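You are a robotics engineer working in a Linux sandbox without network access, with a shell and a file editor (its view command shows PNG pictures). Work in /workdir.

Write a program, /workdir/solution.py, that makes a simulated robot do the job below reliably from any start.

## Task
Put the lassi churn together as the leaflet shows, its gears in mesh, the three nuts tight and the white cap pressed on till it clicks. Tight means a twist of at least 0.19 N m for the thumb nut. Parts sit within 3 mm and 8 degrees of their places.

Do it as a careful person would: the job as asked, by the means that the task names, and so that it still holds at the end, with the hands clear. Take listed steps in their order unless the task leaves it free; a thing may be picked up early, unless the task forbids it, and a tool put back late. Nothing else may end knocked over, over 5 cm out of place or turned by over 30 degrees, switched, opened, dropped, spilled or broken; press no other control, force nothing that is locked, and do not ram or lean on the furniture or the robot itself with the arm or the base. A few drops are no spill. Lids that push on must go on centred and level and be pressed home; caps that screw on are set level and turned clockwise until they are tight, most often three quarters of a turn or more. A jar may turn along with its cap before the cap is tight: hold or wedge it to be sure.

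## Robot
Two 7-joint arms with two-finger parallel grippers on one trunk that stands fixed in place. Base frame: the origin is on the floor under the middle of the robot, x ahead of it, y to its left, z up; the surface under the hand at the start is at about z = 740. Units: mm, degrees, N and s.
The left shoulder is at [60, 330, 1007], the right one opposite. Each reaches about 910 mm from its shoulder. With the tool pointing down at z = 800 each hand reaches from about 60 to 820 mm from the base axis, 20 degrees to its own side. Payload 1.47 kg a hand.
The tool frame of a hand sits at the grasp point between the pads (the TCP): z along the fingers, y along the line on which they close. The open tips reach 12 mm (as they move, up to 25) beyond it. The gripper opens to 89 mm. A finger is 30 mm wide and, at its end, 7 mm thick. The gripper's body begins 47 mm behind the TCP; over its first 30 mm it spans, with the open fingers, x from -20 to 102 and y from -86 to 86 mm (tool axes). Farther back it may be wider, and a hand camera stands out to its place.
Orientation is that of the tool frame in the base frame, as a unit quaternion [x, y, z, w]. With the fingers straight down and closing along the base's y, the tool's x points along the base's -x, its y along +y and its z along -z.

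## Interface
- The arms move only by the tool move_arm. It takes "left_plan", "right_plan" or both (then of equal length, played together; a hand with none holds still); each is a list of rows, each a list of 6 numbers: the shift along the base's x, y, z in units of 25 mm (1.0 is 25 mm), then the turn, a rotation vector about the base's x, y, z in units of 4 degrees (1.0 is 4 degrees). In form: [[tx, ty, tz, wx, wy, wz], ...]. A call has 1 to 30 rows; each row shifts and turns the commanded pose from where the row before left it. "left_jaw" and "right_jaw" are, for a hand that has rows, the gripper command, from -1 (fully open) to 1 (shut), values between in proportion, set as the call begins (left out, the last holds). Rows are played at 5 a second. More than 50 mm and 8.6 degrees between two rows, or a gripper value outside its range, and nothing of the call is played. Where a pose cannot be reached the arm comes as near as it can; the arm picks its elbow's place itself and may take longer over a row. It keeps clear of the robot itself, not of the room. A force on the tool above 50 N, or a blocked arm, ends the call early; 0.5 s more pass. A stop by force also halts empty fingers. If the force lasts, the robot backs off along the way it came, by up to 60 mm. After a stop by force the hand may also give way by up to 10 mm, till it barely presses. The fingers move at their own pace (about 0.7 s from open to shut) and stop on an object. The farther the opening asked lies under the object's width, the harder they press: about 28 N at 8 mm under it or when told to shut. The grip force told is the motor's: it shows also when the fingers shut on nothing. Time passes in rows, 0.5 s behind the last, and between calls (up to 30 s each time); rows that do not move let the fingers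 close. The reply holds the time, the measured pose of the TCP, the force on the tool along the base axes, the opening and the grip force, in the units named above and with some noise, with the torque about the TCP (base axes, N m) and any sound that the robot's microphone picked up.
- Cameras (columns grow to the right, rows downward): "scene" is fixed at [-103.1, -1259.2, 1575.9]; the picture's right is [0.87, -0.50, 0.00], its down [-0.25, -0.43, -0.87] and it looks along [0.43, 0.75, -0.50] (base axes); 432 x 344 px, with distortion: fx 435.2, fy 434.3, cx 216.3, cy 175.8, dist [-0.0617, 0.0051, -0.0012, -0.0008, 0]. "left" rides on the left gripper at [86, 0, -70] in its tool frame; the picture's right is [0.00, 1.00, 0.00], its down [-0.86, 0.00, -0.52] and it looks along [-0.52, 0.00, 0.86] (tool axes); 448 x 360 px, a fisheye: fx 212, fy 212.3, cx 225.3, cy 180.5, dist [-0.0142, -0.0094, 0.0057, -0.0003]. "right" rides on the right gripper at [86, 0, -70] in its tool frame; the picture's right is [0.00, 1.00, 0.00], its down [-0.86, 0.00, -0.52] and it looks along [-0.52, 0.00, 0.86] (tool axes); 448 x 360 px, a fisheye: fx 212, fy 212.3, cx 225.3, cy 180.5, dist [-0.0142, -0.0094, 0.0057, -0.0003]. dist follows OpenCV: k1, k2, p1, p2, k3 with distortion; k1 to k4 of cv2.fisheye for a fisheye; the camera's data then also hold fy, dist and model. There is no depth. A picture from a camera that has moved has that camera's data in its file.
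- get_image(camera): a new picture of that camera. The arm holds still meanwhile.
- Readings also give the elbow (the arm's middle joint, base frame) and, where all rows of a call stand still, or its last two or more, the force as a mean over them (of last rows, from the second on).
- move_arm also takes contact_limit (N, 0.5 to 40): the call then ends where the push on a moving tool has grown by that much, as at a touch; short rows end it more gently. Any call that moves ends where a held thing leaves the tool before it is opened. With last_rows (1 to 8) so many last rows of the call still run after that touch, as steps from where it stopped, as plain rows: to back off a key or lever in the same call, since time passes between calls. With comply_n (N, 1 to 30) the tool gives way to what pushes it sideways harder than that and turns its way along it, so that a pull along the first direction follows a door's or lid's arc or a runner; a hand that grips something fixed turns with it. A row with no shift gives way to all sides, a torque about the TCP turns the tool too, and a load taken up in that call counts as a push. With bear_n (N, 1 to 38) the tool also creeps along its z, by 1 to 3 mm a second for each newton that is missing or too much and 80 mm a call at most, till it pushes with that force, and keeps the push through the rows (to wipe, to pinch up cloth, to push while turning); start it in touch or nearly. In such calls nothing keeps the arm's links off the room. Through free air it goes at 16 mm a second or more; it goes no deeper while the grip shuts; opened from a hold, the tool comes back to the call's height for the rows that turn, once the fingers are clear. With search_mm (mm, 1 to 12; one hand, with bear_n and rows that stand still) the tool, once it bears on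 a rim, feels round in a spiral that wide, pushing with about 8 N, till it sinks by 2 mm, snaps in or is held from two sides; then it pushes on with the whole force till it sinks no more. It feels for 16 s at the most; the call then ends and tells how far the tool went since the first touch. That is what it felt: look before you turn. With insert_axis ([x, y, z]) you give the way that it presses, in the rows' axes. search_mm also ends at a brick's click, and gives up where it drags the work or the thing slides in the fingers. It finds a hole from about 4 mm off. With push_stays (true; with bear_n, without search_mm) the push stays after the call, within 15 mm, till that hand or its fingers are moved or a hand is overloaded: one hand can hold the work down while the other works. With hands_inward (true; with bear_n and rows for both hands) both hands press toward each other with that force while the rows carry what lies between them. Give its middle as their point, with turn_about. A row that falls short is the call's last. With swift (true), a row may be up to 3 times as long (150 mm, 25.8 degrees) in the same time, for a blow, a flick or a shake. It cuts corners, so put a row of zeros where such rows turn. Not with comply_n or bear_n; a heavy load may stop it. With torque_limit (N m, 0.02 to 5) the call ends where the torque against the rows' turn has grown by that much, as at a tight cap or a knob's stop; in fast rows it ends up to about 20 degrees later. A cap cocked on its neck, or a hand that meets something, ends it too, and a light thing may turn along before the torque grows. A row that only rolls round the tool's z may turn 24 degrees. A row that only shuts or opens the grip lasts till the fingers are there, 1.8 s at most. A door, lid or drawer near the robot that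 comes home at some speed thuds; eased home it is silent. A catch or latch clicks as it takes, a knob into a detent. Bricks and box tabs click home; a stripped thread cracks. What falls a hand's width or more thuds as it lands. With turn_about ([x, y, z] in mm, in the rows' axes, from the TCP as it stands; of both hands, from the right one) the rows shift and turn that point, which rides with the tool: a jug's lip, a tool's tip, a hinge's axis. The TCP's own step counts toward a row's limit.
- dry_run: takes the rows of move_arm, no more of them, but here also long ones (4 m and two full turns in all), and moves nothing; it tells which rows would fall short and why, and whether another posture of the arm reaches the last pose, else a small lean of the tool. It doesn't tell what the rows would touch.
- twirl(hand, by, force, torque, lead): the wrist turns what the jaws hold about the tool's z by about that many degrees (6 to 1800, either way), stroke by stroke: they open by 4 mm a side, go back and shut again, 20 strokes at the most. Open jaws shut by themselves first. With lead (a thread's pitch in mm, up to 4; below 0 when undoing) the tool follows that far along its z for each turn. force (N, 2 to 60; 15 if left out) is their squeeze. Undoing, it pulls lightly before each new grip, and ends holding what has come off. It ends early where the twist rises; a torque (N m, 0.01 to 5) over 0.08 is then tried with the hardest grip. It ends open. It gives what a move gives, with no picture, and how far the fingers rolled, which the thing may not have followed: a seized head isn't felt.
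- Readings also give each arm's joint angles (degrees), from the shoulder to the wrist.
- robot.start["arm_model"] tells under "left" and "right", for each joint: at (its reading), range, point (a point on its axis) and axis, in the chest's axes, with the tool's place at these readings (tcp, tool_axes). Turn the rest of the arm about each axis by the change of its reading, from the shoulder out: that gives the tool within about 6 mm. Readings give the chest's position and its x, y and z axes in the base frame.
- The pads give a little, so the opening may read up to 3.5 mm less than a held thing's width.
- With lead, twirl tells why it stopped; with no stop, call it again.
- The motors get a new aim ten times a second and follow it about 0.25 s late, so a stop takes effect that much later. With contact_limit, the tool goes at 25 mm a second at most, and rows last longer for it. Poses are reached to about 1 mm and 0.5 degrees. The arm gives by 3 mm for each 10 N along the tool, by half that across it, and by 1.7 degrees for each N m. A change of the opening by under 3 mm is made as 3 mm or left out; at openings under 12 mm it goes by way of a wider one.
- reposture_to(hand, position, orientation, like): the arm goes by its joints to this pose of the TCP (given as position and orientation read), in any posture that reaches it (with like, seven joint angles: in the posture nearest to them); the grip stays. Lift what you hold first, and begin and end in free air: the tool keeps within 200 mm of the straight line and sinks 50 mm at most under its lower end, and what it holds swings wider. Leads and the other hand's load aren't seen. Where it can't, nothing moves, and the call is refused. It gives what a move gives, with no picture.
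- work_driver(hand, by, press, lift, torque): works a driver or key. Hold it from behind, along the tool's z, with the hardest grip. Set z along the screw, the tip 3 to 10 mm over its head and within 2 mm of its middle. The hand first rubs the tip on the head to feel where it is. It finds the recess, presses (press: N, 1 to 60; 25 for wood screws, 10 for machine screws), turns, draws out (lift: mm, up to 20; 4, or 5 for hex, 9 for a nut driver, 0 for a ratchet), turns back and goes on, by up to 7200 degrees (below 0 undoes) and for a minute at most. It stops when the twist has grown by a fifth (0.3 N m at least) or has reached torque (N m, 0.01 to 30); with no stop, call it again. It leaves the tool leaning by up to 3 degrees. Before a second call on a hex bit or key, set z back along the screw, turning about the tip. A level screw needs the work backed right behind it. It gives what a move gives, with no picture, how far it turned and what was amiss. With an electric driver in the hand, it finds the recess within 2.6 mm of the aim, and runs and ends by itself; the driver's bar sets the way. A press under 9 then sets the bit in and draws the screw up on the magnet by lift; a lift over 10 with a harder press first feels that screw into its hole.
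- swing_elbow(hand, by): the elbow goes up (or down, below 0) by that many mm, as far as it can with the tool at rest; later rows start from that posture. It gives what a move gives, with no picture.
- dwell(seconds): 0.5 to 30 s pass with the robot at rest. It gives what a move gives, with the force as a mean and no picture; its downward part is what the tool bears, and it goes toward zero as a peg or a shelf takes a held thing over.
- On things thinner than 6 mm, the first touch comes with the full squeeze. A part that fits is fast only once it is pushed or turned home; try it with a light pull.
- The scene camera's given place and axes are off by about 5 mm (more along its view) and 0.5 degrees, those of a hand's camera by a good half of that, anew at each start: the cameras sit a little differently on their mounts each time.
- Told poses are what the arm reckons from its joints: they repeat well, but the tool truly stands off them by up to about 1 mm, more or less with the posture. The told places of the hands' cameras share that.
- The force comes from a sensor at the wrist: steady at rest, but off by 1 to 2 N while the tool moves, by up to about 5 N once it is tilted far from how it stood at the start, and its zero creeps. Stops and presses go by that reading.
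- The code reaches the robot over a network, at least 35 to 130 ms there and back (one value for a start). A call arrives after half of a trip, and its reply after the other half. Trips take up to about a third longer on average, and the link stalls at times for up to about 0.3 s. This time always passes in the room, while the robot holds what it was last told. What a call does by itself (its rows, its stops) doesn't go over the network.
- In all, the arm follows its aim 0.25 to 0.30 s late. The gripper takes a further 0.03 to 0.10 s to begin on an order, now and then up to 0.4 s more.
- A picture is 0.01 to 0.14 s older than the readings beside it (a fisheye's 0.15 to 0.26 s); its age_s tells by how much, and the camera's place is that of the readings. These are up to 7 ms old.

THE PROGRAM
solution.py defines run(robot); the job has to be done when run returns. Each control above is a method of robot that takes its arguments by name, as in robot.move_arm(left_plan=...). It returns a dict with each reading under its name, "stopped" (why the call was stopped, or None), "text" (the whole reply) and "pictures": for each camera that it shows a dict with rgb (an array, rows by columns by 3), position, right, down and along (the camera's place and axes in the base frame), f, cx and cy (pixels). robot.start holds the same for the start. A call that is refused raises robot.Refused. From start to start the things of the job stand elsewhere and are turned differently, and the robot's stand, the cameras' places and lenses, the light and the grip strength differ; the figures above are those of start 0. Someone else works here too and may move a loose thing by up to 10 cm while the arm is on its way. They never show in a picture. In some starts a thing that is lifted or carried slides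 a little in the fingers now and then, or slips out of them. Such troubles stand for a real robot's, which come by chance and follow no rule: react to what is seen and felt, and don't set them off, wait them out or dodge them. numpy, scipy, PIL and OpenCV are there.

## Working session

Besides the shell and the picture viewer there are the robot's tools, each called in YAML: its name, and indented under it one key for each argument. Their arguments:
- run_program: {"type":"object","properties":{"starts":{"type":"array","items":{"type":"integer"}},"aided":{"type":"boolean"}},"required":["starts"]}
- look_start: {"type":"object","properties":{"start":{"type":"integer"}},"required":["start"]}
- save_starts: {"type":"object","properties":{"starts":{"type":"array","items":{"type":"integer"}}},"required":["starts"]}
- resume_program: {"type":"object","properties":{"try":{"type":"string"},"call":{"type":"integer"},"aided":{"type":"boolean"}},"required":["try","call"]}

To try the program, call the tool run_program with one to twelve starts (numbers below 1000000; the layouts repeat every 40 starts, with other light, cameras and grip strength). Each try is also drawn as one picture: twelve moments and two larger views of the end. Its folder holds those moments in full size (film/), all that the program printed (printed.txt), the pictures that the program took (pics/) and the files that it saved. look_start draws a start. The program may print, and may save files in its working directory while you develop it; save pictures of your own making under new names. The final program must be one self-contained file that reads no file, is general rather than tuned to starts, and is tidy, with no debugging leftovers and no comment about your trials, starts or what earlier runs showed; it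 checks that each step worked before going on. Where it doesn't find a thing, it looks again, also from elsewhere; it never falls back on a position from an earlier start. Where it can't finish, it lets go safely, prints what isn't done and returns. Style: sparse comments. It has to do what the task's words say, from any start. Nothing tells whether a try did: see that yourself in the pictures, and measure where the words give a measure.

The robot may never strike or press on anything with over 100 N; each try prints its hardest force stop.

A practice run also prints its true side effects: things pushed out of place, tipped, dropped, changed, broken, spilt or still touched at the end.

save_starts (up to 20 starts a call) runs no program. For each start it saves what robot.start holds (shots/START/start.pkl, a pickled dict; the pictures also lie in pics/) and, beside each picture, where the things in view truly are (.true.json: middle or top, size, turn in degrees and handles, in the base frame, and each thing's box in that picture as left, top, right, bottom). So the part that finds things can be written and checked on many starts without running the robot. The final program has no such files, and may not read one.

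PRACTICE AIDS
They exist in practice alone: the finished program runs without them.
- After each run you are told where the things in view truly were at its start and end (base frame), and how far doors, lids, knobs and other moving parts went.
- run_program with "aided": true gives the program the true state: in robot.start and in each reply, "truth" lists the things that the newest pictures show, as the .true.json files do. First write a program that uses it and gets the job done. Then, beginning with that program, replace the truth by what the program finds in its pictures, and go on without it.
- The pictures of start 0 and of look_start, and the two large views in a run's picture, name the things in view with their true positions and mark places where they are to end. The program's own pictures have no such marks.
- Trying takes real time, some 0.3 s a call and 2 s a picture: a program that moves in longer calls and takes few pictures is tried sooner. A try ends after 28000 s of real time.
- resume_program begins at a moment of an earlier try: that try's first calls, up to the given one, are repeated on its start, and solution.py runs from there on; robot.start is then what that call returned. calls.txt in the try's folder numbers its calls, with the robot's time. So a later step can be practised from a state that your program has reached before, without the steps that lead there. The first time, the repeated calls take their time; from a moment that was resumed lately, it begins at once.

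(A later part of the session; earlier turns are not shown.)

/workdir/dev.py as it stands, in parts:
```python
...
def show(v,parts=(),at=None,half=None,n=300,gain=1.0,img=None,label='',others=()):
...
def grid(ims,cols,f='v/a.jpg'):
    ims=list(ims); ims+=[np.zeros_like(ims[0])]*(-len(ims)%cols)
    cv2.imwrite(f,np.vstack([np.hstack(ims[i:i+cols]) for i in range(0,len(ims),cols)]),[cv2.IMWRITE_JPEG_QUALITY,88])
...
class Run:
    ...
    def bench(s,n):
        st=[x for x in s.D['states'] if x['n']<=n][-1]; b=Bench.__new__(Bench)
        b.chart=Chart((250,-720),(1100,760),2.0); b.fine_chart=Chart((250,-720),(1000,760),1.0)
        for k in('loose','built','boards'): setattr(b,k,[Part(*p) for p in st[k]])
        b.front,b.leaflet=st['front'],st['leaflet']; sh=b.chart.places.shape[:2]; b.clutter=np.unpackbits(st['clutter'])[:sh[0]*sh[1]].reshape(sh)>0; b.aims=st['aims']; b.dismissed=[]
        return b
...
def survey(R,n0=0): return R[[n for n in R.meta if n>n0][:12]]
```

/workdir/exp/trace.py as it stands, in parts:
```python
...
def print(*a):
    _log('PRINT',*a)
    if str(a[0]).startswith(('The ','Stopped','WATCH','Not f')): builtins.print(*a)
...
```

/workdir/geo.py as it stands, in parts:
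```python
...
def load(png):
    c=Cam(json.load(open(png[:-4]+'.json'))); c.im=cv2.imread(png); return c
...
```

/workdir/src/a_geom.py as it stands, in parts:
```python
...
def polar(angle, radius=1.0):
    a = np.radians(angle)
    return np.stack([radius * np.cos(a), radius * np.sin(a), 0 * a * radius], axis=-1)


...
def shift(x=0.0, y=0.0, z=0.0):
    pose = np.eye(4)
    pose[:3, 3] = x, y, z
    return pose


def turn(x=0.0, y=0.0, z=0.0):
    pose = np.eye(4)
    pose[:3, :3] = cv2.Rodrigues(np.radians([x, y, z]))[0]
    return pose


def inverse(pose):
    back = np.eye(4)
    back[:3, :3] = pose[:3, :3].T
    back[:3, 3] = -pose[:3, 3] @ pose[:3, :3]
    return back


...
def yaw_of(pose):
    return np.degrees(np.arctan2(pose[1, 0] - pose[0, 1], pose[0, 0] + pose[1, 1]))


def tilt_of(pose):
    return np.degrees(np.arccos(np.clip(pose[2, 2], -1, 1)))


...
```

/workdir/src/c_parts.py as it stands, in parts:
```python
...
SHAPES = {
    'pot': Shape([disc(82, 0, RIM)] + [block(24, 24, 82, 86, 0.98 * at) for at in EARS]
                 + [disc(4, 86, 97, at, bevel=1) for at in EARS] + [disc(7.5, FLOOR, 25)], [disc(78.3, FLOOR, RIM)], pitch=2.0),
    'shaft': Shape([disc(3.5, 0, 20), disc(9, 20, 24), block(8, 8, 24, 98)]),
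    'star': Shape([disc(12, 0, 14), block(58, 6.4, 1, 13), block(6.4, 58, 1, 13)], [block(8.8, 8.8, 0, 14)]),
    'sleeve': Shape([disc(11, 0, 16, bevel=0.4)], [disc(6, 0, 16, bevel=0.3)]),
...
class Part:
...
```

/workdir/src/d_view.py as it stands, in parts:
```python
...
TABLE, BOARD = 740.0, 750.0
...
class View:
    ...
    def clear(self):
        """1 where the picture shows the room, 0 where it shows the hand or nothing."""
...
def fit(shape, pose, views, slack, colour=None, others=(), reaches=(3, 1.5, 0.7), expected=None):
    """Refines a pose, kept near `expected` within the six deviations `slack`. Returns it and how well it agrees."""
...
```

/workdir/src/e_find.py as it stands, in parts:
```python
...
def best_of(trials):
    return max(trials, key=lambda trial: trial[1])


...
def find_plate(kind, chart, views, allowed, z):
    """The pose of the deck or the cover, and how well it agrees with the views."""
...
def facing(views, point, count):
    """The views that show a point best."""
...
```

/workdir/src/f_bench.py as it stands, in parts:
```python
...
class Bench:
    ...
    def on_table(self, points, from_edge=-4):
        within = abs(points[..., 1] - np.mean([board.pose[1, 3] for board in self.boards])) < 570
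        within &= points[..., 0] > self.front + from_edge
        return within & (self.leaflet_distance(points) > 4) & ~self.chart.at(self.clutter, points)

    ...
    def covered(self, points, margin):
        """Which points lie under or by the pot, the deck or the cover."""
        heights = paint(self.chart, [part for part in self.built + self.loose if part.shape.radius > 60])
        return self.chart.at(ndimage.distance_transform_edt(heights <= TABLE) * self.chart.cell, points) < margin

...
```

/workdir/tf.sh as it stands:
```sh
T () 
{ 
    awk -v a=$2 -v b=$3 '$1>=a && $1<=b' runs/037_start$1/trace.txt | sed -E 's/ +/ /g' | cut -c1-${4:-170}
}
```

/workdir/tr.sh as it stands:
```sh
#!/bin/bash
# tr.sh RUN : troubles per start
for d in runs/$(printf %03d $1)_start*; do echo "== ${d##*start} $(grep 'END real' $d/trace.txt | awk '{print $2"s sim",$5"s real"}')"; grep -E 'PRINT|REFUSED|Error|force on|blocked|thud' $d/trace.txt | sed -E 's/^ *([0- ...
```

run_program:
  starts: [200,203,204,207,210,212,215,221,233,237]

```text
start 200: the program ran to its end; ended at 1643 s after 1006 calls; force stops 0; side effects: none; picture: runs/037_start200/film.png
truly, at the start (base frame, mm): churn pot middle [531.0, -44.0, 788.0], turned -93.0 degrees; whisk shaft middle [610.0, -220.0, 801.0], turned -90.0 degrees; whisk star middle [691.0, -302.0, 747.0], turned 156.0 degrees; whisk star middle [680.0, -392.0, 752.0], turned -10.0 degrees; whisk sleeve middle [478.0, -254.0, 758.0], turned 85.0 degrees; gear deck middle [557.0, 233.0, 772.0], turned -91.0 degrees; small gear middle [449.0, -430.0, 757.0], turned 134.0 degrees; middle gear middle [555.0, -313.0, 757.0], turned 177.0 degrees; large gear middle [552.0, -449.0, 776.0], turned -83.0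 degrees; cover spacer middle [360.0, -167.0, 748.0], turned 21.0 degrees; cover spacer middle [323.0, -320.0, 747.0], turned 90.0 degrees; cover spacer middle [337.0, -367.0, 758.0], turned -113.0 degrees; gear cover middle [362.0, 179.0, 762.0], turned -36.0 degrees; churn crank middle [365.0, 21.0, 756.0], turned 123.0 degrees; thumb nut middle [429.0, -251.0, 757.0], turned -97.0 degrees; thumb nut middle [421.0, -316.0, 757.0], turned -26.0 degrees
truly, at the end (base frame, mm): churn pot middle [531.0, -45.0, 788.0], turned -93.0 degrees; gear deck middle [531.0, -44.0, 841.0], turned -93.0 degrees; small gear middle [531.0, -45.0, 837.0], turned -162.0 degrees; middle gear middle [559.0, -62.0, 837.0], turned -153.0 degrees; large gear middle [528.0, -95.0, 856.0], turned -90.0 degrees; cover spacer middle [478.0, -61.0, 838.0], turned 19.0 degrees; cover spacer middle [576.0, -107.0, 838.0], turned -70.0 degrees; cover spacer middle [563.0, -12.0, 838.0], turned -117.0 degrees; gear cover middle [528.0, -57.0, 854.0], turned -93.0 degrees; churn crank middle [529.0, -61.0, 881.0], turned 89.0 degrees; thumb nut middle [576.0, -107.0, 857.0], turned -111.0 degrees; thumb nut middle [563.0, -12.0, 857.0], turned -39.0 degrees; thumb nut middle [478.0, -61.0, 857.0], turned -57.0 degrees; crank cap middle [528.0, -95.0, 883.0], turned -87.0 degrees; gear board middle [495.0, -320.0, 756.0], turned -90.0 degrees; deck board middle [485.0, 234.0, 749.0], turned -91.0 degrees
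The churn is put together.

start 203: the program ran to its end; ended at 1393 s after 886 calls; force stops 0; side effects: none; picture: runs/037_start203/film.png
truly, at the start (base frame, mm): churn pot middle [613.0, 116.0, 788.0], turned -92.0 degrees; whisk shaft middle [660.0, -70.0, 801.0], turned -90.0 degrees; whisk star middle [660.0, -155.0, 757.0], turned -90.0 degrees; whisk star middle [708.0, -281.0, 756.0], turned -120.0 degrees; whisk sleeve middle [533.0, -68.0, 758.0], turned -25.0 degrees; gear deck middle [604.0, 396.0, 772.0], turned -88.0 degrees; small gear middle [565.0, -209.0, 757.0], turned 89.0 degrees; middle gear middle [454.0, -185.0, 757.0], turned 92.0 degrees; large gear middle [561.0, -288.0, 776.0], turned 69.0 degrees; cover spacer middle [395.0, -8.0, 747.0], turned 5.0 degrees; cover spacer middle [449.0, -70.0, 758.0], turned -10.0 degrees; cover spacer middle [451.0, -123.0, 758.0], turned 87.0 degrees; gear cover middle [391.0, 491.0, 765.0], turned -52.0 degrees; churn crank middle [373.0, 215.0, 761.0], turned 66.0 degrees; thumb nut middle [388.0, -72.0, 757.0], turned 162.0 degrees; thumb nut middle [390.0, -241.0, 757.0], turned -144.0 degrees
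truly, at the end (base frame, mm): churn pot middle [547.0, 80.0, 788.0], turned -92.0 degrees; whisk shaft middle [548.0, 80.0, 795.0], turned -94.0 degrees; gear deck middle [547.0, 80.0, 841.0], turned -92.0 degrees; small gear middle [548.0, 80.0, 837.0], turned -179.0 degrees; middle gear middle [575.0, 63.0, 837.0], turned 73.0 degrees; large gear middle [545.0, 29.0, 856.0], turned 83.0 degrees; cover spacer middle [579.0, 113.0, 838.0], turned 86.0 degrees; gear cover middle [545.0, 67.0, 854.0], turned -92.0 degrees; churn crank middle [511.0, 33.0, 881.0], turned 173.0 degrees; thumb nut middle [495.0, 62.0, 857.0], turned 151.0 degrees; thumb nut middle [593.0, 18.0, 857.0], turned -160.0 degrees; thumb nut middle [579.0, 113.0, 857.0], turned 125.0 degrees; crank cap middle [545.0, 29.0, 883.0], turned -63.0 degrees; deck board middle [532.0, 394.0, 749.0], turned -88.0 degrees
The churn is put together.

start 204: the program ran to its end; ended at 1716 s after 1028 calls; force stops 0; side effects: none; picture: runs/037_start204/film.png
truly, at the start (base frame, mm): churn pot middle [684.0, 72.0, 788.0], turned -89.0 degrees; whisk shaft middle [760.0, -120.0, 801.0], turned -90.0 degrees; whisk star middle [832.0, -221.0, 752.0], turned -115.0 degrees; whisk star middle [759.0, -331.0, 757.0], turned -134.0 degrees; whisk sleeve middle [685.0, -97.0, 758.0], turned 136.0 degrees; gear deck middle [725.0, 411.0, 772.0], turned 179.0 degrees; small gear middle [643.0, -219.0, 757.0], turned -23.0 degrees; middle gear middle [605.0, -359.0, 757.0], turned 9.0 degrees; large gear middle [675.0, -300.0, 776.0], turned -90.0 degrees; cover spacer middle [538.0, -161.0, 758.0], turned -155.0 degrees; cover spacer middle [529.0, -79.0, 758.0], turned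 -100.0 degrees; cover spacer middle [520.0, -233.0, 758.0], turned 161.0 degrees; gear cover middle [511.0, 490.0, 763.0], turned 87.0 degrees; churn crank middle [533.0, 23.0, 756.0], turned -16.0 degrees; thumb nut middle [475.0, -263.0, 749.0], turned 136.0 degrees; thumb nut middle [492.0, -140.0, 757.0], turned -50.0 degrees
truly, at the end (base frame, mm): churn pot middle [559.0, 66.0, 788.0], turned -86.0 degrees; whisk shaft middle [559.0, 66.0, 795.0], turned -86.0 degrees; gear deck middle [560.0, 66.0, 841.0], turned -86.0 degrees; small gear middle [559.0, 66.0, 837.0], turned 9.0 degrees; middle gear middle [589.0, 52.0, 837.0], turned 78.0 degrees; large gear middle [563.0, 16.0, 856.0], turned -91.0 degrees; cover spacer middle [587.0, 102.0, 838.0], turned -135.0 degrees; cover spacer middle [611.0, 9.0, 838.0], turned 157.0 degrees; gear cover middle [558.0, 53.0, 854.0], turned -87.0 degrees; churn crank middle [528.0, 16.0, 881.0], turned 179.0 degrees; thumb nut middle [509.0, 43.0, 857.0], turned 145.0 degrees; thumb nut middle [611.0, 9.0, 857.0], turned -57.0 degrees; thumb nut middle [588.0, 102.0, 857.0], turned 35.0 degrees; crank cap middle [563.0, 16.0, 883.0], turned -100.0 degrees; deck board middle [638.0, 355.0, 749.0], turned -95.0 degrees
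The churn is put together.

start 207: the program ran to its end; ended at 1469 s after 933 calls; force stops 0; side effects: none; picture: runs/037_start207/film.png
truly, at the start (base frame, mm): churn pot middle [611.0, 63.0, 788.0], turned -94.0 degrees; whisk shaft middle [660.0, -120.0, 801.0], turned -90.0 degrees; whisk star middle [690.0, -228.0, 757.0], turned -31.0 degrees; whisk star middle [741.0, -341.0, 747.0], turned 48.0 degrees; whisk sleeve middle [452.0, -52.0, 750.0], turned -9.0 degrees; gear deck middle [676.0, 423.0, 772.0], turned -51.0 degrees; small gear middle [386.0, -245.0, 757.0], turned 140.0 degrees; middle gear middle [410.0, -328.0, 757.0], turned -103.0 degrees; large gear middle [584.0, -250.0, 776.0], turned 92.0 degrees; cover spacer middle [455.0, -108.0, 758.0], turned 169.0 degrees; cover spacer middle [370.0, -152.0, 747.0], turned -111.0 degrees; cover spacer middle [563.0, -113.0, 758.0], turned -10.0 degrees; gear cover middle [423.0, 291.0, 761.0], turned 17.0 degrees; churn crank middle [454.0, 48.0, 756.0], turned 51.0 degrees; thumb nut middle [519.0, -81.0, 757.0], turned 52.0 degrees; thumb nut middle [482.0, -332.0, 757.0], turned 103.0 degrees
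truly, at the end (base frame, mm): churn pot middle [594.0, 32.0, 788.0], turned -92.0 degrees; gear deck middle [595.0, 32.0, 841.0], turned -92.0 degrees; small gear middle [594.0, 32.0, 837.0], turned 179.0 degrees; middle gear middle [623.0, 15.0, 837.0], turned -135.0 degrees; large gear middle [593.0, -19.0, 856.0], turned 82.0 degrees; cover spacer middle [640.0, -31.0, 838.0], turned -149.0 degrees; cover spacer middle [542.0, 14.0, 838.0], turned -114.0 degrees; cover spacer middle [626.0, 64.0, 838.0], turned 4.0 degrees; gear cover middle [592.0, 18.0, 854.0], turned -92.0 degrees; churn crank middle [559.0, -15.0, 881.0], turned 172.0 degrees; thumb nut middle [640.0, -30.0, 857.0], turned 53.0 degrees; thumb nut middle [626.0, 65.0, 857.0], turned 94.0 degrees; thumb nut middle [542.0, 14.0, 857.0], turned -134.0 degrees; crank cap middle [593.0, -19.0, 883.0], turned 23.0 degrees; deck board middle [550.0, 340.0, 749.0], turned -90.0 degrees
The churn is put together.

start 210: the program ran to its end; ended at 1753 s after 1041 calls; force stops 0; side effects: none; picture: runs/037_start210/film.png
truly, at the start (base frame, mm): churn pot middle [595.0, 110.0, 788.0], turned -90.0 degrees; whisk shaft middle [660.0, -70.0, 801.0], turned -90.0 degrees; whisk star middle [660.0, -155.0, 757.0], turned -90.0 degrees; whisk star middle [698.0, -253.0, 757.0], turned 73.0 degrees; whisk sleeve middle [420.0, -2.0, 750.0], turned 171.0 degrees; gear deck middle [669.0, 465.0, 772.0], turned -26.0 degrees; small gear middle [416.0, -292.0, 757.0], turned -106.0 degrees; middle gear middle [464.0, -129.0, 757.0], turned -130.0 degrees; large gear middle [607.0, -281.0, 776.0], turned -72.0 degrees; cover spacer middle [475.0, -41.0, 758.0], turned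 -107.0 degrees; cover spacer middle [360.0, -213.0, 747.0], turned 174.0 degrees; cover spacer middle [526.0, -158.0, 758.0], turned -118.0 degrees; gear cover middle [433.0, 449.0, 766.0], turned -172.0 degrees; churn crank middle [470.0, 188.0, 756.0], turned -109.0 degrees; thumb nut middle [399.0, -117.0, 757.0], turned -109.0 degrees; thumb nut middle [433.0, -223.0, 757.0], turned -28.0 degrees
truly, at the end (base frame, mm): churn pot middle [511.0, 120.0, 788.0], turned -89.0 degrees; gear deck middle [511.0, 121.0, 841.0], turned -89.0 degrees; small gear middle [511.0, 120.0, 837.0], turned -179.0 degrees; middle gear middle [541.0, 105.0, 837.0], turned -152.0 degrees; large gear middle [512.0, 70.0, 856.0], turned -83.0 degrees; cover spacer middle [560.0, 61.0, 838.0], turned -157.0 degrees; cover spacer middle [460.0, 100.0, 838.0], turned -117.0 degrees; gear cover middle [509.0, 107.0, 854.0], turned -89.0 degrees; churn crank middle [478.0, 66.0, 881.0], turned -173.0 degrees; thumb nut middle [460.0, 100.0, 857.0], turned -118.0 degrees; thumb nut middle [541.0, 155.0, 857.0], turned -40.0 degrees; thumb nut middle [560.0, 61.0, 857.0], turned -135.0 degrees; crank cap middle [512.0, 70.0, 883.0], turned -97.0 degrees; deck board middle [550.0, 390.0, 749.0], turned -90.0 degrees
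The churn is put together.

start 212: the program ran to its end; ended at 1323 s after 845 calls; force stops 0; side effects: none; picture: runs/037_start212/film.png
truly, at the start (base frame, mm): churn pot middle [496.0, -1.0, 788.0], turned 176.0 degrees; whisk shaft middle [610.0, -170.0, 801.0], turned -90.0 degrees; whisk star middle [610.0, -255.0, 757.0], turned -90.0 degrees; whisk star middle [695.0, -355.0, 747.0], turned -39.0 degrees; whisk sleeve middle [367.0, -228.0, 758.0], turned 114.0 degrees; gear deck middle [561.0, 271.0, 772.0], turned -90.0 degrees; small gear middle [420.0, -273.0, 757.0], turned -133.0 degrees; middle gear middle [517.0, -239.0, 757.0], turned -70.0 degrees; large gear middle [525.0, -350.0, 776.0], turned -90.0 degrees; cover spacer middle [395.0, -336.0, 758.0], turned -120.0 degrees; cover spacer middle [388.0, -386.0, 758.0], turned 120.0 degrees; cover spacer middle [448.0, -202.0, 758.0], turned 4.0 degrees; gear cover middle [355.0, 426.0, 757.0], turned -106.0 degrees; churn crank middle [363.0, 178.0, 766.0], turned -64.0 degrees; thumb nut middle [463.0, -378.0, 757.0], turned 39.0 degrees; thumb nut middle [327.0, -173.0, 751.0], turned -148.0 degrees
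truly, at the end (base frame, mm): churn pot middle [496.0, -1.0, 788.0], turned 176.0 degrees; whisk shaft middle [496.0, -1.0, 795.0], turned -97.0 degrees; gear deck middle [497.0, -1.0, 841.0], turned -4.0 degrees; small gear middle [496.0, -1.0, 837.0], turned -96.0 degrees; middle gear middle [515.0, 26.0, 837.0], turned 17.0 degrees; large gear middle [547.0, -5.0, 856.0], turned -91.0 degrees; cover spacer middle [465.0, 31.0, 838.0], turned 16.0 degrees; gear cover middle [510.0, -4.0, 854.0], turned -4.0 degrees; churn crank middle [546.0, -39.0, 881.0], turned -91.0 degrees; thumb nut middle [465.0, 31.0, 857.0], turned 24.0 degrees; thumb nut middle [513.0, -54.0, 857.0], turned -179.0 degrees; thumb nut middle [560.0, 43.0, 857.0], turned -70.0 degrees; deck board middle [489.0, 271.0, 749.0], turned -90.0 degrees; gear board middle [495.0, -270.0, 756.0], turned -90.0 degrees
The churn is put together.

start 215: the program ran to its end; ended at 1462 s after 919 calls; force stops 0; side effects: none; picture: runs/037_start215/film.png
truly, at the start (base frame, mm): churn pot middle [633.0, 20.0, 788.0], turned -92.0 degrees; whisk shaft middle [710.0, -170.0, 801.0], turned -90.0 degrees; whisk star middle [794.0, -280.0, 747.0], turned 50.0 degrees; whisk star middle [798.0, -394.0, 747.0], turned -144.0 degrees; whisk sleeve middle [662.0, -167.0, 758.0], turned 32.0 degrees; gear deck middle [672.0, 290.0, 772.0], turned -90.0 degrees; small gear middle [481.0, -405.0, 757.0], turned -45.0 degrees; middle gear middle [620.0, -299.0, 757.0], turned 79.0 degrees; large gear middle [610.0, -397.0, 776.0], turned 26.0 degrees; cover spacer middle [538.0, -258.0, 758.0], turned -175.0 degrees; cover spacer middle [447.0, -314.0, 758.0], turned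 -39.0 degrees; cover spacer middle [620.0, -128.0, 758.0], turned 4.0 degrees; gear cover middle [481.0, 348.0, 766.0], turned -88.0 degrees; churn crank middle [439.0, 87.0, 756.0], turned 18.0 degrees; thumb nut middle [466.0, -118.0, 751.0], turned -30.0 degrees; thumb nut middle [542.0, -404.0, 757.0], turned -10.0 degrees
truly, at the end (base frame, mm): churn pot middle [607.0, 5.0, 788.0], turned -92.0 degrees; whisk shaft middle [607.0, 5.0, 795.0], turned -92.0 degrees; gear deck middle [607.0, 5.0, 841.0], turned -92.0 degrees; small gear middle [607.0, 5.0, 837.0], turned -2.0 degrees; middle gear middle [636.0, -12.0, 837.0], turned 109.0 degrees; large gear middle [606.0, -46.0, 856.0], turned 1.0 degrees; cover spacer middle [639.0, 38.0, 838.0], turned -179.0 degrees; gear cover middle [605.0, -8.0, 854.0], turned -92.0 degrees; churn crank middle [571.0, -47.0, 881.0], turned -179.0 degrees; thumb nut middle [638.0, 38.0, 857.0], turned -22.0 degrees; thumb nut middle [654.0, -56.0, 857.0], turned -68.0 degrees; crank cap middle [606.0, -46.0, 883.0], turned -102.0 degrees; deck board middle [600.0, 290.0, 749.0], turned -90.0 degrees
The churn is put together.

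start 221: the program ran to its end; ended at 1509 s after 942 calls; force stops 0; side effects: none; picture: runs/037_start221/film.png
truly, at the start (base frame, mm): churn pot middle [730.0, 114.0, 788.0], turned -96.0 degrees; whisk shaft middle [810.0, -70.0, 801.0], turned -90.0 degrees; whisk star middle [907.0, -239.0, 747.0], turned 82.0 degrees; whisk star middle [803.0, -269.0, 757.0], turned 96.0 degrees; whisk sleeve middle [565.0, -174.0, 758.0], turned 159.0 degrees; gear deck middle [758.0, 392.0, 772.0], turned -89.0 degrees; small gear middle [526.0, -115.0, 753.0], turned 149.0 degrees; middle gear middle [700.0, -169.0, 757.0], turned -61.0 degrees; large gear middle [717.0, -270.0, 776.0], turned 31.0 degrees; cover spacer middle [578.0, -222.0, 758.0], turned -87.0 degrees; cover spacer middle [760.0, -58.0, 758.0], turned -97.0 degrees; cover spacer middle [543.0, -47.0, 758.0], turned 89.0 degrees; gear cover middle [540.0, 505.0, 762.0], turned -68.0 degrees; churn crank middle [560.0, 206.0, 756.0], turned 21.0 degrees; thumb nut middle [545.0, -293.0, 757.0], turned -73.0 degrees; thumb nut middle [642.0, -274.0, 757.0], turned 125.0 degrees
truly, at the end (base frame, mm): churn pot middle [615.0, 72.0, 788.0], turned -95.0 degrees; whisk shaft middle [615.0, 72.0, 795.0], turned -95.0 degrees; gear deck middle [615.0, 73.0, 841.0], turned -95.0 degrees; small gear middle [615.0, 72.0, 837.0], turned 175.0 degrees; middle gear middle [642.0, 54.0, 837.0], turned -43.0 degrees; large gear middle [611.0, 22.0, 856.0], turned -4.0 degrees; cover spacer middle [648.0, 105.0, 838.0], turned 14.0 degrees; gear cover middle [612.0, 60.0, 854.0], turned -95.0 degrees; churn crank middle [576.0, 25.0, 881.0], turned 176.0 degrees; thumb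 nut middle [648.0, 104.0, 857.0], turned 115.0 degrees; thumb nut middle [658.0, 9.0, 857.0], turned -33.0 degrees; crank cap middle [611.0, 22.0, 883.0], turned -101.0 degrees
The churn is put together.

start 233: the program ran to its end; ended at 1515 s after 893 calls; force stops 0; side effects: none; picture: runs/037_start233/film.png
truly, at the start (base frame, mm): churn pot middle [503.0, 64.0, 788.0], turned 24.0 degrees; whisk shaft middle [654.0, -133.0, 801.0], turned -90.0 degrees; whisk star middle [695.0, -240.0, 757.0], turned -99.0 degrees; whisk star middle [721.0, -345.0, 752.0], turned -56.0 degrees; whisk sleeve middle [358.0, -231.0, 750.0], turned -80.0 degrees; gear deck middle [604.0, 343.0, 772.0], turned -91.0 degrees; small gear middle [600.0, -149.0, 757.0], turned -120.0 degrees; middle gear middle [372.0, -161.0, 754.0], turned -154.0 degrees; large gear middle [534.0, -355.0, 776.0], turned 143.0 degrees; cover spacer middle [553.0, -208.0, 758.0], turned -93.0 degrees; cover spacer middle [462.0, -284.0, 758.0], turned 93.0 degrees; cover spacer middle [574.0, -264.0, 758.0], turned 99.0 degrees; gear cover middle [367.0, 463.0, 758.0], turned -33.0 degrees; churn crank middle [407.0, 272.0, 769.0], turned -48.0 degrees; thumb nut middle [415.0, -275.0, 757.0], turned -112.0 degrees; thumb nut middle [414.0, -321.0, 757.0], turned 169.0 degrees
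truly, at the end (base frame, mm): churn pot middle [503.0, 64.0, 788.0], turned 24.0 degrees; gear deck middle [503.0, 65.0, 841.0], turned -156.0 degrees; small gear middle [503.0, 65.0, 837.0], turned 24.0 degrees; middle gear middle [500.0, 32.0, 837.0], turned 61.0 degrees; large gear middle [457.0, 44.0, 856.0], turned 125.0 degrees; cover spacer middle [547.0, 52.0, 838.0], turned -102.0 degrees; cover spacer middle [464.0, 105.0, 838.0], turned 79.0 degrees; cover spacer middle [469.0, -3.0, 838.0], turned 120.0 degrees; gear cover middle [367.0, 463.0, 758.0], turned -33.0 degrees; churn crank middle [407.0, 272.0, 769.0], turned -48.0 degrees; thumb nut middle [414.0, -275.0, 757.0], turned -112.0 degrees; thumb nut middle [414.0, -321.0, 757.0], turned 169.0 degrees; thumb nut middle [505.0, -98.0, 757.0], turned -123.0 degrees; crank cap middle [429.0, -107.0, 758.0], turned 36.0 degrees; deck board middle [532.0, 344.0, 749.0], turned -91.0 degrees; gear board middle [539.0, -233.0, 756.0], turned -90.0 degrees
Stopped: the cover could not be fitted
Not fitted: cover, nut, nut, nut, crank, cap.

start 237: the program ran to its end; ended at 1612 s after 973 calls; force stops 0; side effects: none; picture: runs/037_start237/film.png
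truly, at the start (base frame, mm): churn pot middle [499.0, 70.0, 788.0], turned -166.0 degrees; whisk shaft middle [660.0, -120.0, 801.0], turned -90.0 degrees; whisk star middle [753.0, -256.0, 747.0], turned 47.0 degrees; whisk star middle [660.0, -305.0, 757.0], turned -90.0 degrees; whisk sleeve middle [461.0, -77.0, 758.0], turned 125.0 degrees; gear deck middle [606.0, 377.0, 772.0], turned -92.0 degrees; small gear middle [520.0, -71.0, 756.0], turned 93.0 degrees; middle gear middle [580.0, -200.0, 757.0], turned -90.0 degrees; large gear middle [575.0, -300.0, 776.0], turned -90.0 degrees; cover spacer middle [390.0, -219.0, 758.0], turned 103.0 degrees; cover spacer middle [388.0, -259.0, 758.0], turned -50.0 degrees; cover spacer middle [690.0, -372.0, 748.0], turned -25.0 degrees; gear cover middle [446.0, 456.0, 766.0], turned -92.0 degrees; churn crank middle [423.0, 222.0, 751.0], turned 12.0 degrees; thumb nut middle [389.0, -107.0, 757.0], turned 68.0 degrees; thumb nut middle [390.0, -158.0, 757.0], turned -136.0 degrees
truly, at the end (base frame, mm): churn pot middle [499.0, 70.0, 788.0], turned -167.0 degrees; gear deck middle [500.0, 70.0, 841.0], turned -167.0 degrees; small gear middle [500.0, 70.0, 837.0], turned 96.0 degrees; middle gear middle [490.0, 38.0, 837.0], turned -108.0 degrees; large gear middle [450.0, 59.0, 856.0], turned -165.0 degrees; cover spacer middle [540.0, 49.0, 838.0], turned 97.0 degrees; cover spacer middle [452.0, 10.0, 838.0], turned -84.0 degrees; cover spacer middle [468.0, 117.0, 838.0], turned -26.0 degrees; gear cover middle [486.0, 69.0, 854.0], turned -167.0 degrees; churn crank middle [441.0, 92.0, 881.0], turned 105.0 degrees; thumb nut middle [468.0, 117.0, 857.0], turned 61.0 degrees; thumb nut middle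 [452.0, 10.0, 857.0], turned -151.0 degrees; thumb nut middle [540.0, 49.0, 857.0], turned 99.0 degrees; crank cap middle [450.0, 59.0, 883.0], turned -160.0 degrees; deck board middle [534.0, 379.0, 749.0], turned -92.0 degrees
The churn is put together.
```

```bash
cd /workdir; ./tr.sh 37; sed -i 's/036/037/' tf.sh; . ./tf.sh; grep -n "cover" runs/037_start233/trace.txt | sed -E 's/ +/ /g' | cut -c1-170 | head -70
```

```text
== 200 1643s sim 4936s real
  876 crank: the crank has slid in the fingers
  1006 The churn is put together.
== 203 1393s sim 3175s real
  886 The churn is put together.
== 204 1716s sim 4258s real
  585 > move_arm {} heard: thud | stopped in row 9 (right hand): the held thing left the tool
  586 nut: the nut slipped out of the fingers
  666 nut: the pot cannot be slid along
  1028 The churn is put together.
== 207 1469s sim 3260s real
  408 spacer: the spacer is no longer where it was
  933 The churn is put together.
== 210 1753s sim 5214s real
  259 > move_arm {} heard: thud | stopped in row 14 (right hand): the held thing left the tool
  260 star: the star slipped out of the fingers
  489 spacer: the spacer is no longer where it was
  1041 The churn is put together.
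== 212 1323s sim 3030s real
  459 cover: the cover slipped out of the fingers
  845 The churn is put together.
== 215 1462s sim 3184s real
  919 The churn is put together.
== 221 1509s sim 3289s real
  942 The churn is put together.
== 233 1515s sim 2111s real
  192 sleeve: the sleeve slipped out of the fingers
  322 deck: the deck has slid in the fingers
  573 > move_arm {} heard: thud | stopped in row 8 (right hand): the held thing left the tool
  574 spacer: the spacer slipped out of the fingers
  891 cover: the cover is not to be seen
  891 Stopped: the cover could not be fitted
  893 
== 237 1612s sim 3518s real
  242 small gear: the fingers missed the small gear
  783 crank: the fingers do not get round the crank
  800 bar PRINT BAR left goal [456. 215.2 774.3] h-77 t10 pose [452.7 214.6 799.4] h-78 t10 joints [ 11. 5.2 7.9 143.4 -20.8 30.1 139. ] want [ 18.2 9
  800 crank: the fingers do not get round the crank x2
  860 bar PRINT BAR left goal [633.9 314.5 780.9] h100 t22 pose [633.7 314.7 806.8] h100 t22 joints [ 24.5 38.5 -19.7 93.1 -9.7 58.7 -66.3] want [ 8.6
  860 crank: the fingers do not get round the crank
  973 The churn is put together.
2: 40 49 find_plate => cover [411.9 456.6 755.1] y-22.9 t8.3 s0.25
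43: 166 259 find_plate => cover [411.5 447.3 751.5] y-33.5 t4.6 s0.27
240: 612 906 see_through ======== cover real 1284
242: 653 962 find_plate => cover [402.8 499. 758. ] y79.5 t6.0 s0.25
245: 684 1036 find_plate => cover [413.3 447.7 755.1] y-33.1 t10.4 s0.32
246: 684 1036 survey => [('nut', [414.0, -322.0]), ('nut', [414.0, -274.0]), ('nut', [506.0, -98.0]), ('crank', [404.0, 276.0]), ('cover', [381.0, 468.0]), ('sleeve', [43
247: 693 1059 refit => cover [690, 693] d[-1.3 -5. -3.1 3.2 0.4 1.2] s0.19
248: 693 1059 find_plate => cover [404.7 442.3 751.3] y-34.6 t3.0 s0.31
249: 693 1059 find_plate => cover [404.8 442.2 751.1] y-34.7 t2.8 s0.31
250: 693 1059 find_plate => cover [354. 455.8 766.6] y-146.7 t5.2 s0.25
251: 700 1073 find_fallen => cover [697, 700] [534.3 112.8 860.6] y-11.7 t0.0 s0.24
253: 746 1158 find_plate => cover [366.3 462.7 761.4] y-134.7 t2.9 s0.27
255: 755 1185 find_fallen => cover [752, 755] [537.1 113.3 860.1] y-11.1 t0.0 s0.24
257: 793 1264 find_plate => cover [409.6 446.2 750.5] y-33.1 t5.7 s0.28
259: 802 1289 find_fallen => cover [799, 802] [535.7 114.5 843.4] y-11.3 t17.8 s0.28
261: 831 1379 find_plate => cover [415.4 440.7 746.5] y-30.6 t12.4 s0.27
263: 841 1407 find_fallen => cover [838, 841] [496.7 65.9 843.3] y138.9 t19.9 s0.27
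265: 891 1497 find_plate => cover [404.9 446.1 752.4] y-32.0 t2.0 s0.30
266: 891 1497 survey => [('nut', [414.0, -322.0]), ('nut', [414.0, -274.0]), ('nut', [506.0, -98.0]), ('crank', [404.0, 276.0]), ('cover', [371.0, 465.0]), ('sleeve', [42
267: 891 1497 PRINT cover: the cover is not to be seen
268: 891 1497 PRINT Stopped: the cover could not be fitted
269: 893 1515 PRINT Not fitted: cover, nut, nut, nut, crank, cap.
```

```bash
cd /workdir && ls runs | grep -E 'start(33|73|113|153|193|233)$'; ls shots | tr '\n' ' '; cat > t_tmp.py <<'E'
from dev import *
R=Run('37:233')
at=[367,463,758]
ims=[show(R[n],at=at,half=110,n=400,gain=1.1,label=n) for n in (690,693)]
S=survey(R); V=facing(S,np.array(at,float),4)
ims+=[show(v,at=at,half=110,n=400,gain=1.1,label=v.n) for v in V[:2]]
f=[f for f in R.fits if f[0]==693 and f[1]=='cover']
ims+=[show(R[n],[Part('cover',f[1][2])],at=at,half=110,n=400,gain=1.1,label=n) for n in (690,693)]
grid(ims,3)
E
python t_tmp.py; python - <<'E'
import json,glob
for f in glob.glob('/workdir/shots/33/**/*left*.true.json',recursive=True)+glob.glob('/workdir/shots/33/**/*scene*.true.json',recursive=True):
    d=json.load(open(f)); print(f,[t for t in (d if isinstance(d,list) else d.get('things',d)) if 'cover' in str(t) and 'spacer' not in str(t)])
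E
```

```text
022_start33
025_start73
026_start113
037_start233
0 1 10 11 12 13 14 15 16 17 18 19 2 20 21 22 23 24 25 26 27 28 29 3 30 31 32 33 34 35 36 37 38 39 4 5 6 7 8 9 /workdir/shots/33/pics/000_left.true.json [{'name': 'gear cover', 'centre': [367.0, 462.0, 758.0], 'size': [123.0, 128.0, 16.0], 'yaw': -33.0, 'tilt': 10, 'foot_top_z': [735.0, 781.0], 'box': [340, 74, 396, 140]}]
/workdir/shots/33/pics/000_scene.true.json [{'name': 'gear cover', 'centre': [367.0, 462.0, 758.0], 'size': [123.0, 128.0, 16.0], 'yaw': -33.0, 'tilt': 10, 'foot_top_z': [735.0, 781.0], 'box': [135, 111, 157, 130]}]Traceback (most recent call last):
  File "/workdir/t_tmp.py", line 8, in <module>
    ims+=[show(R[n],[Part('cover',f[1][2])],at=at,half=110,n=400,gain=1.1,label=n) for n in (690,693)]
                                  ~^^^
IndexError: list index out of range
```

View /workdir/v/a.jpg

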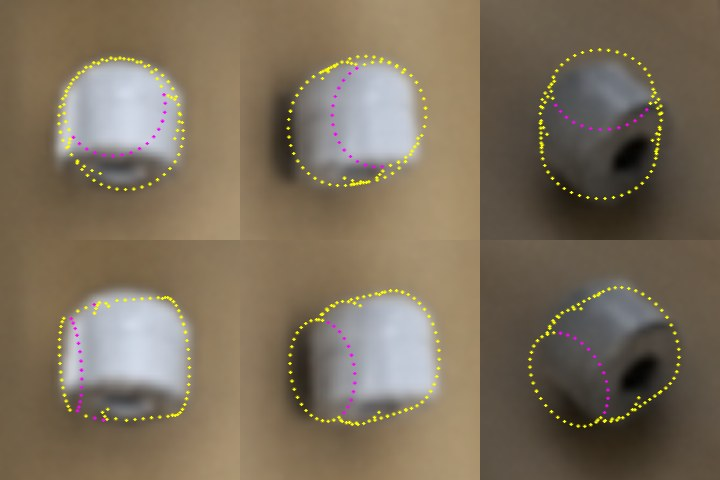

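```bash
cd /workdir && cat > t_tmp.py <<'E'
from dev import *
R=Run('37:233')
at=[367,463,758]
ims=[show(R[n],at=at,half=110,n=400,gain=1.1,label=n) for n in (690,693)]
S=survey(R); V=facing(S,np.array(at,float),4)
ims+=[show(v,at=at,half=110,n=400,gain=1.1,label=v.n) for v in V[:2]]
p=shift(404.7,442.3,751.3)@turn(z=-34.6)
ims+=[show(R[n],[Part('cover',p)],at=at,half=110,n=400,gain=1.1,label=n) for n in (690,693)]
grid(ims,3)
E
python t_tmp.py; grep -h "cover" runs/026_start113/trace.txt runs/025_start73/trace.txt | sed -E 's/ +/ /g' | cut -c1-150 | grep -v survey | head -20; grep -h "find_plate => cover" runs/03[157]*/trace.txt | awk '$1<45{print $NF}' | sort | tr '\n' ' '
```

```text
 40 53 find_plate => cover [403. 445.6 750.1] y-31.2 t6.1 s0.34
 40 53 begin => [('pot', [503.0, 65.0]), ('deck', [604.0, 344.0]), ('cover', [368.0, 464.0]), ('shaft', [655.0, -133.0]), ('star', [724.0, -344.0]), (
 176 282 find_plate => cover [404.5 497.4 759.9] y79.2 t7.6 s0.24
 595 928 see_through ======== cover real 1480
 636 987 find_plate => cover [404.3 497.4 756.7] y79.4 t6.2 s0.24
 667 1064 find_plate => cover [415.2 447. 753.1] y-33.0 t20.8 s0.36
 676 1089 refit => cover [673, 676] d[-0.5 0.3 -2. 1.5 0.8 -1.4] s0.14 ERR[15.6 6.3 -2.2] y-1.2 T10
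 676 1089 find_plate => cover [401.9 443.3 752.8] y-33.6 t7.2 s0.32
 676 1089 find_plate => cover [403.6 442.2 751.7] y-34.3 t4.6 s0.31
 676 1089 find_plate => cover [400.1 444.5 754.8] y-33.0 t10.3 s0.47
 676 1089 locate => cover real 1627
 676 1089 take left cover [394.5 444.8 786.1] h147 t10 skew 0 hold [ 0. -0. 31.8] h180 t0 w27.5 o43.5
 681 1102 refit => cover [681] d[ 1.7 0.4 0. 0. -0. 0.1] s0.41 ERR[ 0.8 1.1 -1.4] y0.1 T10
 686 1108 refit => HELD cover [686] d[-0.3 -2.4 -0. 0.1 0. -1.8] s0.40 ERR[ 1.3 1.3 -1.3] y0.7 T10
 707 1138 refit => cover [707] d[ 0.6 0.3 -0.1 -0. 0.1 -0.5] s0.37 ERR[ 1.5 -0.1 -0.9] y-0.7 T0
 40 53 find_plate => cover [403.5 444.1 750.4] y-30.6 t4.8 s0.30
 40 53 begin => [('pot', [504.0, 64.0]), ('deck', [604.0, 344.0]), ('cover', [369.0, 462.0]), ('shaft', [657.0, -134.0]), ('star', [724.0, -346.0]), (
 183 288 find_plate => cover [413.7 446.8 750.1] y-33.2 t6.5 s0.27
 258 416 PRINT Not fitted: sleeve, star, deck, small gear, middle gear, large gear, spacer, spacer, spacer, cover, nut, nut, nut, crank, cap.
s0.25 s0.41 s0.43 s0.44 s0.45 s0.45 s0.46 s0.46 s0.46 s0.47 s0.47 s0.48 s0.48 s0.48 s0.48 s0.50 s0.50 s0.52 s0.52 s0.52 s0.52 s0.53 s0.53 s0.53 s0.54 s0.54 s0.54 s0.54 s0.59 s0.60 
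```

View /workdir/v/a.jpg

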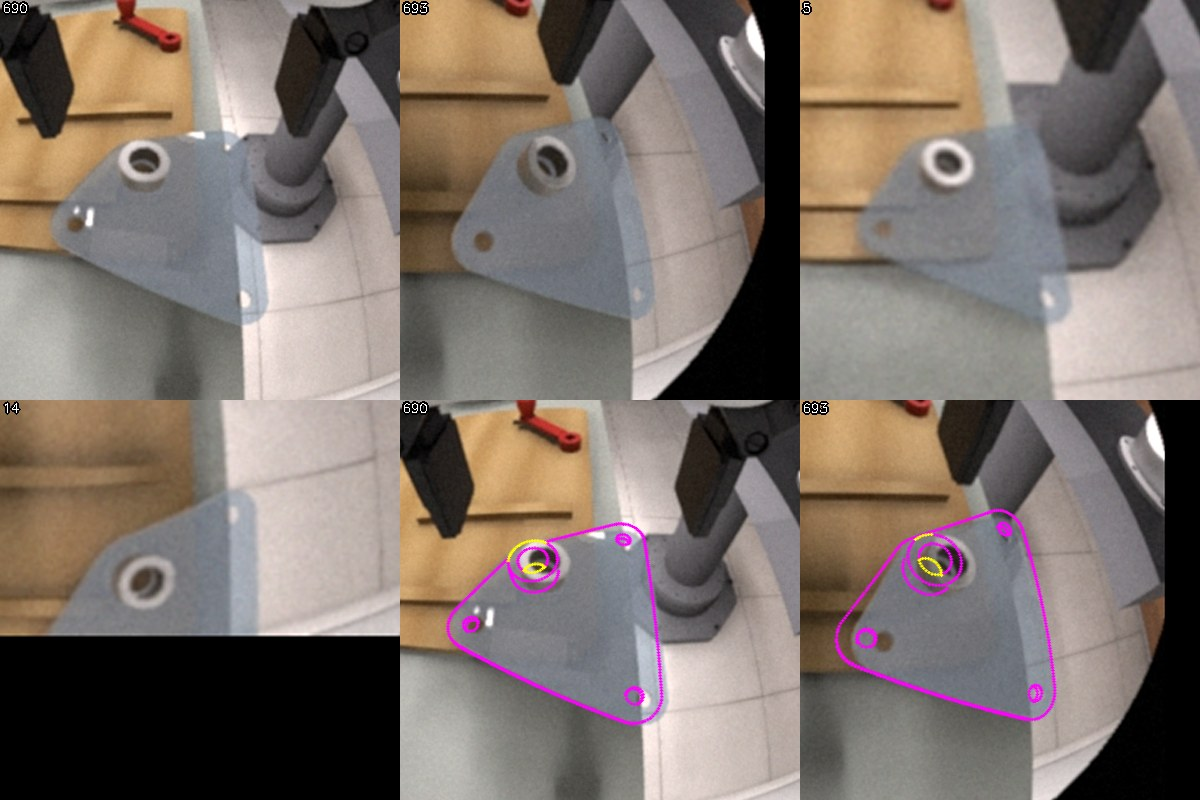

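```bash
cd /workdir && cat > t_plate.py <<'E'
from dev import *
R=Run('37:233')
TRUE=np.array([400.1,444.5,755.5])
def climb(shape,best,views,rounds=3):
    pivot=shift(*shape.middle)
    ways=polar(np.arange(0,360,60))
    moves=[shift(*7*w) for w in ways]+[shift(z=6),shift(z=-6)]+[pivot@turn(*9*w)@inverse(pivot) for w in ways]
    for _ in range(rounds):
        better=best_of(fit(shape,best[0]@m,views,(4,4,4,5,5,3),reaches=(3,1.5,0.7)) for m in moves)
        if better[1]<best[1]+0.01: break
        best=better
    return best
def p(b): return f"{b[0][:3,3]} y{yaw_of(b[0]):.0f} t{tilt_of(b[0]):.0f} s{b[1]:.2f}"
ns=sorted(R.meta)
half=int(sys.argv[1])
for n in [40,166,653,684,746,793,831,891,693][half::2]:
    B=R.bench(max(n,41)); B.loose=[x for x in B.loose if x.kind!='cover']
    V=R[[k for k in ns if k<=n][-12:]] if n!=693 else R[[690,693]]
    for name,allowed in ('now',lambda q:B.on_table(q)&~B.covered(q,4)),('wide',lambda q:B.on_table(q,-30)&~B.covered(q,4)):
        t=time.time(); b=find_plate('cover',B.chart,V,allowed,BOARD+6); t1=time.time()
        c=climb(SHAPES['cover'],b,facing(V,b[0][:3,3],3))
        print(n,name,p(b),'->',p(c),f'{t1-t:.1f}s {time.time()-t1:.1f}s',flush=True)
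    R.cache.clear()
E
export OMP_NUM_THREADS=1 OPENBLAS_NUM_THREADS=1; timeout 500 python t_plate.py 0 > /tmp/o0 & timeout 500 python t_plate.py 1 > /tmp/o1; wait; cat /tmp/o0 /tmp/o1
```

```text
40 now [411.9  456.63 755.07] y-23 t8 s0.25 -> [399.66 445.13 755.08] y-33 t10 s0.44 4.9s 3.4s
40 wide [399.64 445.16 755.1 ] y-33 t10 s0.44 -> [399.64 445.16 755.1 ] y-33 t10 s0.44 3.7s 1.2s
653 now [402.85 499.05 757.21] y79 t5 s0.25 -> [402.85 499.05 757.21] y79 t5 s0.25 4.9s 1.2s
653 wide [399.01 444.5  756.17] y-33 t11 s0.44 -> [399.01 444.5  756.17] y-33 t11 s0.44 3.7s 1.2s
746 now [366.25 462.65 761.38] y-135 t3 s0.27 -> [366.25 462.65 761.38] y-135 t3 s0.27 4.7s 1.3s
746 wide [397.27 445.92 756.1 ] y-33 t2 s0.33 -> [397.27 445.92 756.1 ] y-33 t2 s0.33 3.9s 1.2s
831 now [407.85 448.35 750.55] y-27 t3 s0.32 -> [398.29 443.31 752.38] y-33 t10 s0.48 4.6s 3.4s
831 wide [400.75 442.61 751.88] y-32 t3 s0.40 -> [398.25 443.43 751.58] y-33 t10 s0.48 4.1s 3.9s
693 now [405.44 441.78 750.28] y-35 t2 s0.31 -> [400.43 445.2  755.46] y-33 t10 s0.47 3.7s 1.9s
693 wide [400.48 445.19 755.58] y-33 t10 s0.47 -> [400.48 445.19 755.58] y-33 t10 s0.47 3.2s 0.9s
166 now [411.51 447.33 751.49] y-34 t5 s0.27 -> [411.43 445.8  751.9 ] y-34 t11 s0.29 5.0s 2.4s
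166 wide [398.85 444.47 756.06] y-33 t10 s0.44 -> [398.85 444.47 756.06] y-33 t10 s0.44 3.7s 1.2s
684 now [412.72 446.56 753.08] y-33 t9 s0.29 -> [398.57 443.28 757.5 ] y-33 t12 s0.44 4.6s 3.0s
684 wide [398.55 443.24 758.26] y-33 t12 s0.44 -> [398.55 443.24 758.26] y-33 t12 s0.44 3.4s 0.9s
793 now [409.6  446.23 750.48] y-33 t6 s0.28 -> [398.5  444.23 755.47] y-33 t10 s0.46 4.9s 3.7s
793 wide [398.55 444.18 755.53] y-33 t10 s0.46 -> [398.55 444.18 755.53] y-33 t10 s0.46 4.0s 1.3s
891 now [404.86 446.06 752.36] y-32 t2 s0.30 -> [400.12 445.31 755.41] y-33 t10 s0.42 5.5s 4.2s
891 wide [400.11 445.31 755.3 ] y-33 t10 s0.42 -> [400.11 445.31 755.3 ] y-33 t10 s0.42 3.8s 1.3s
```

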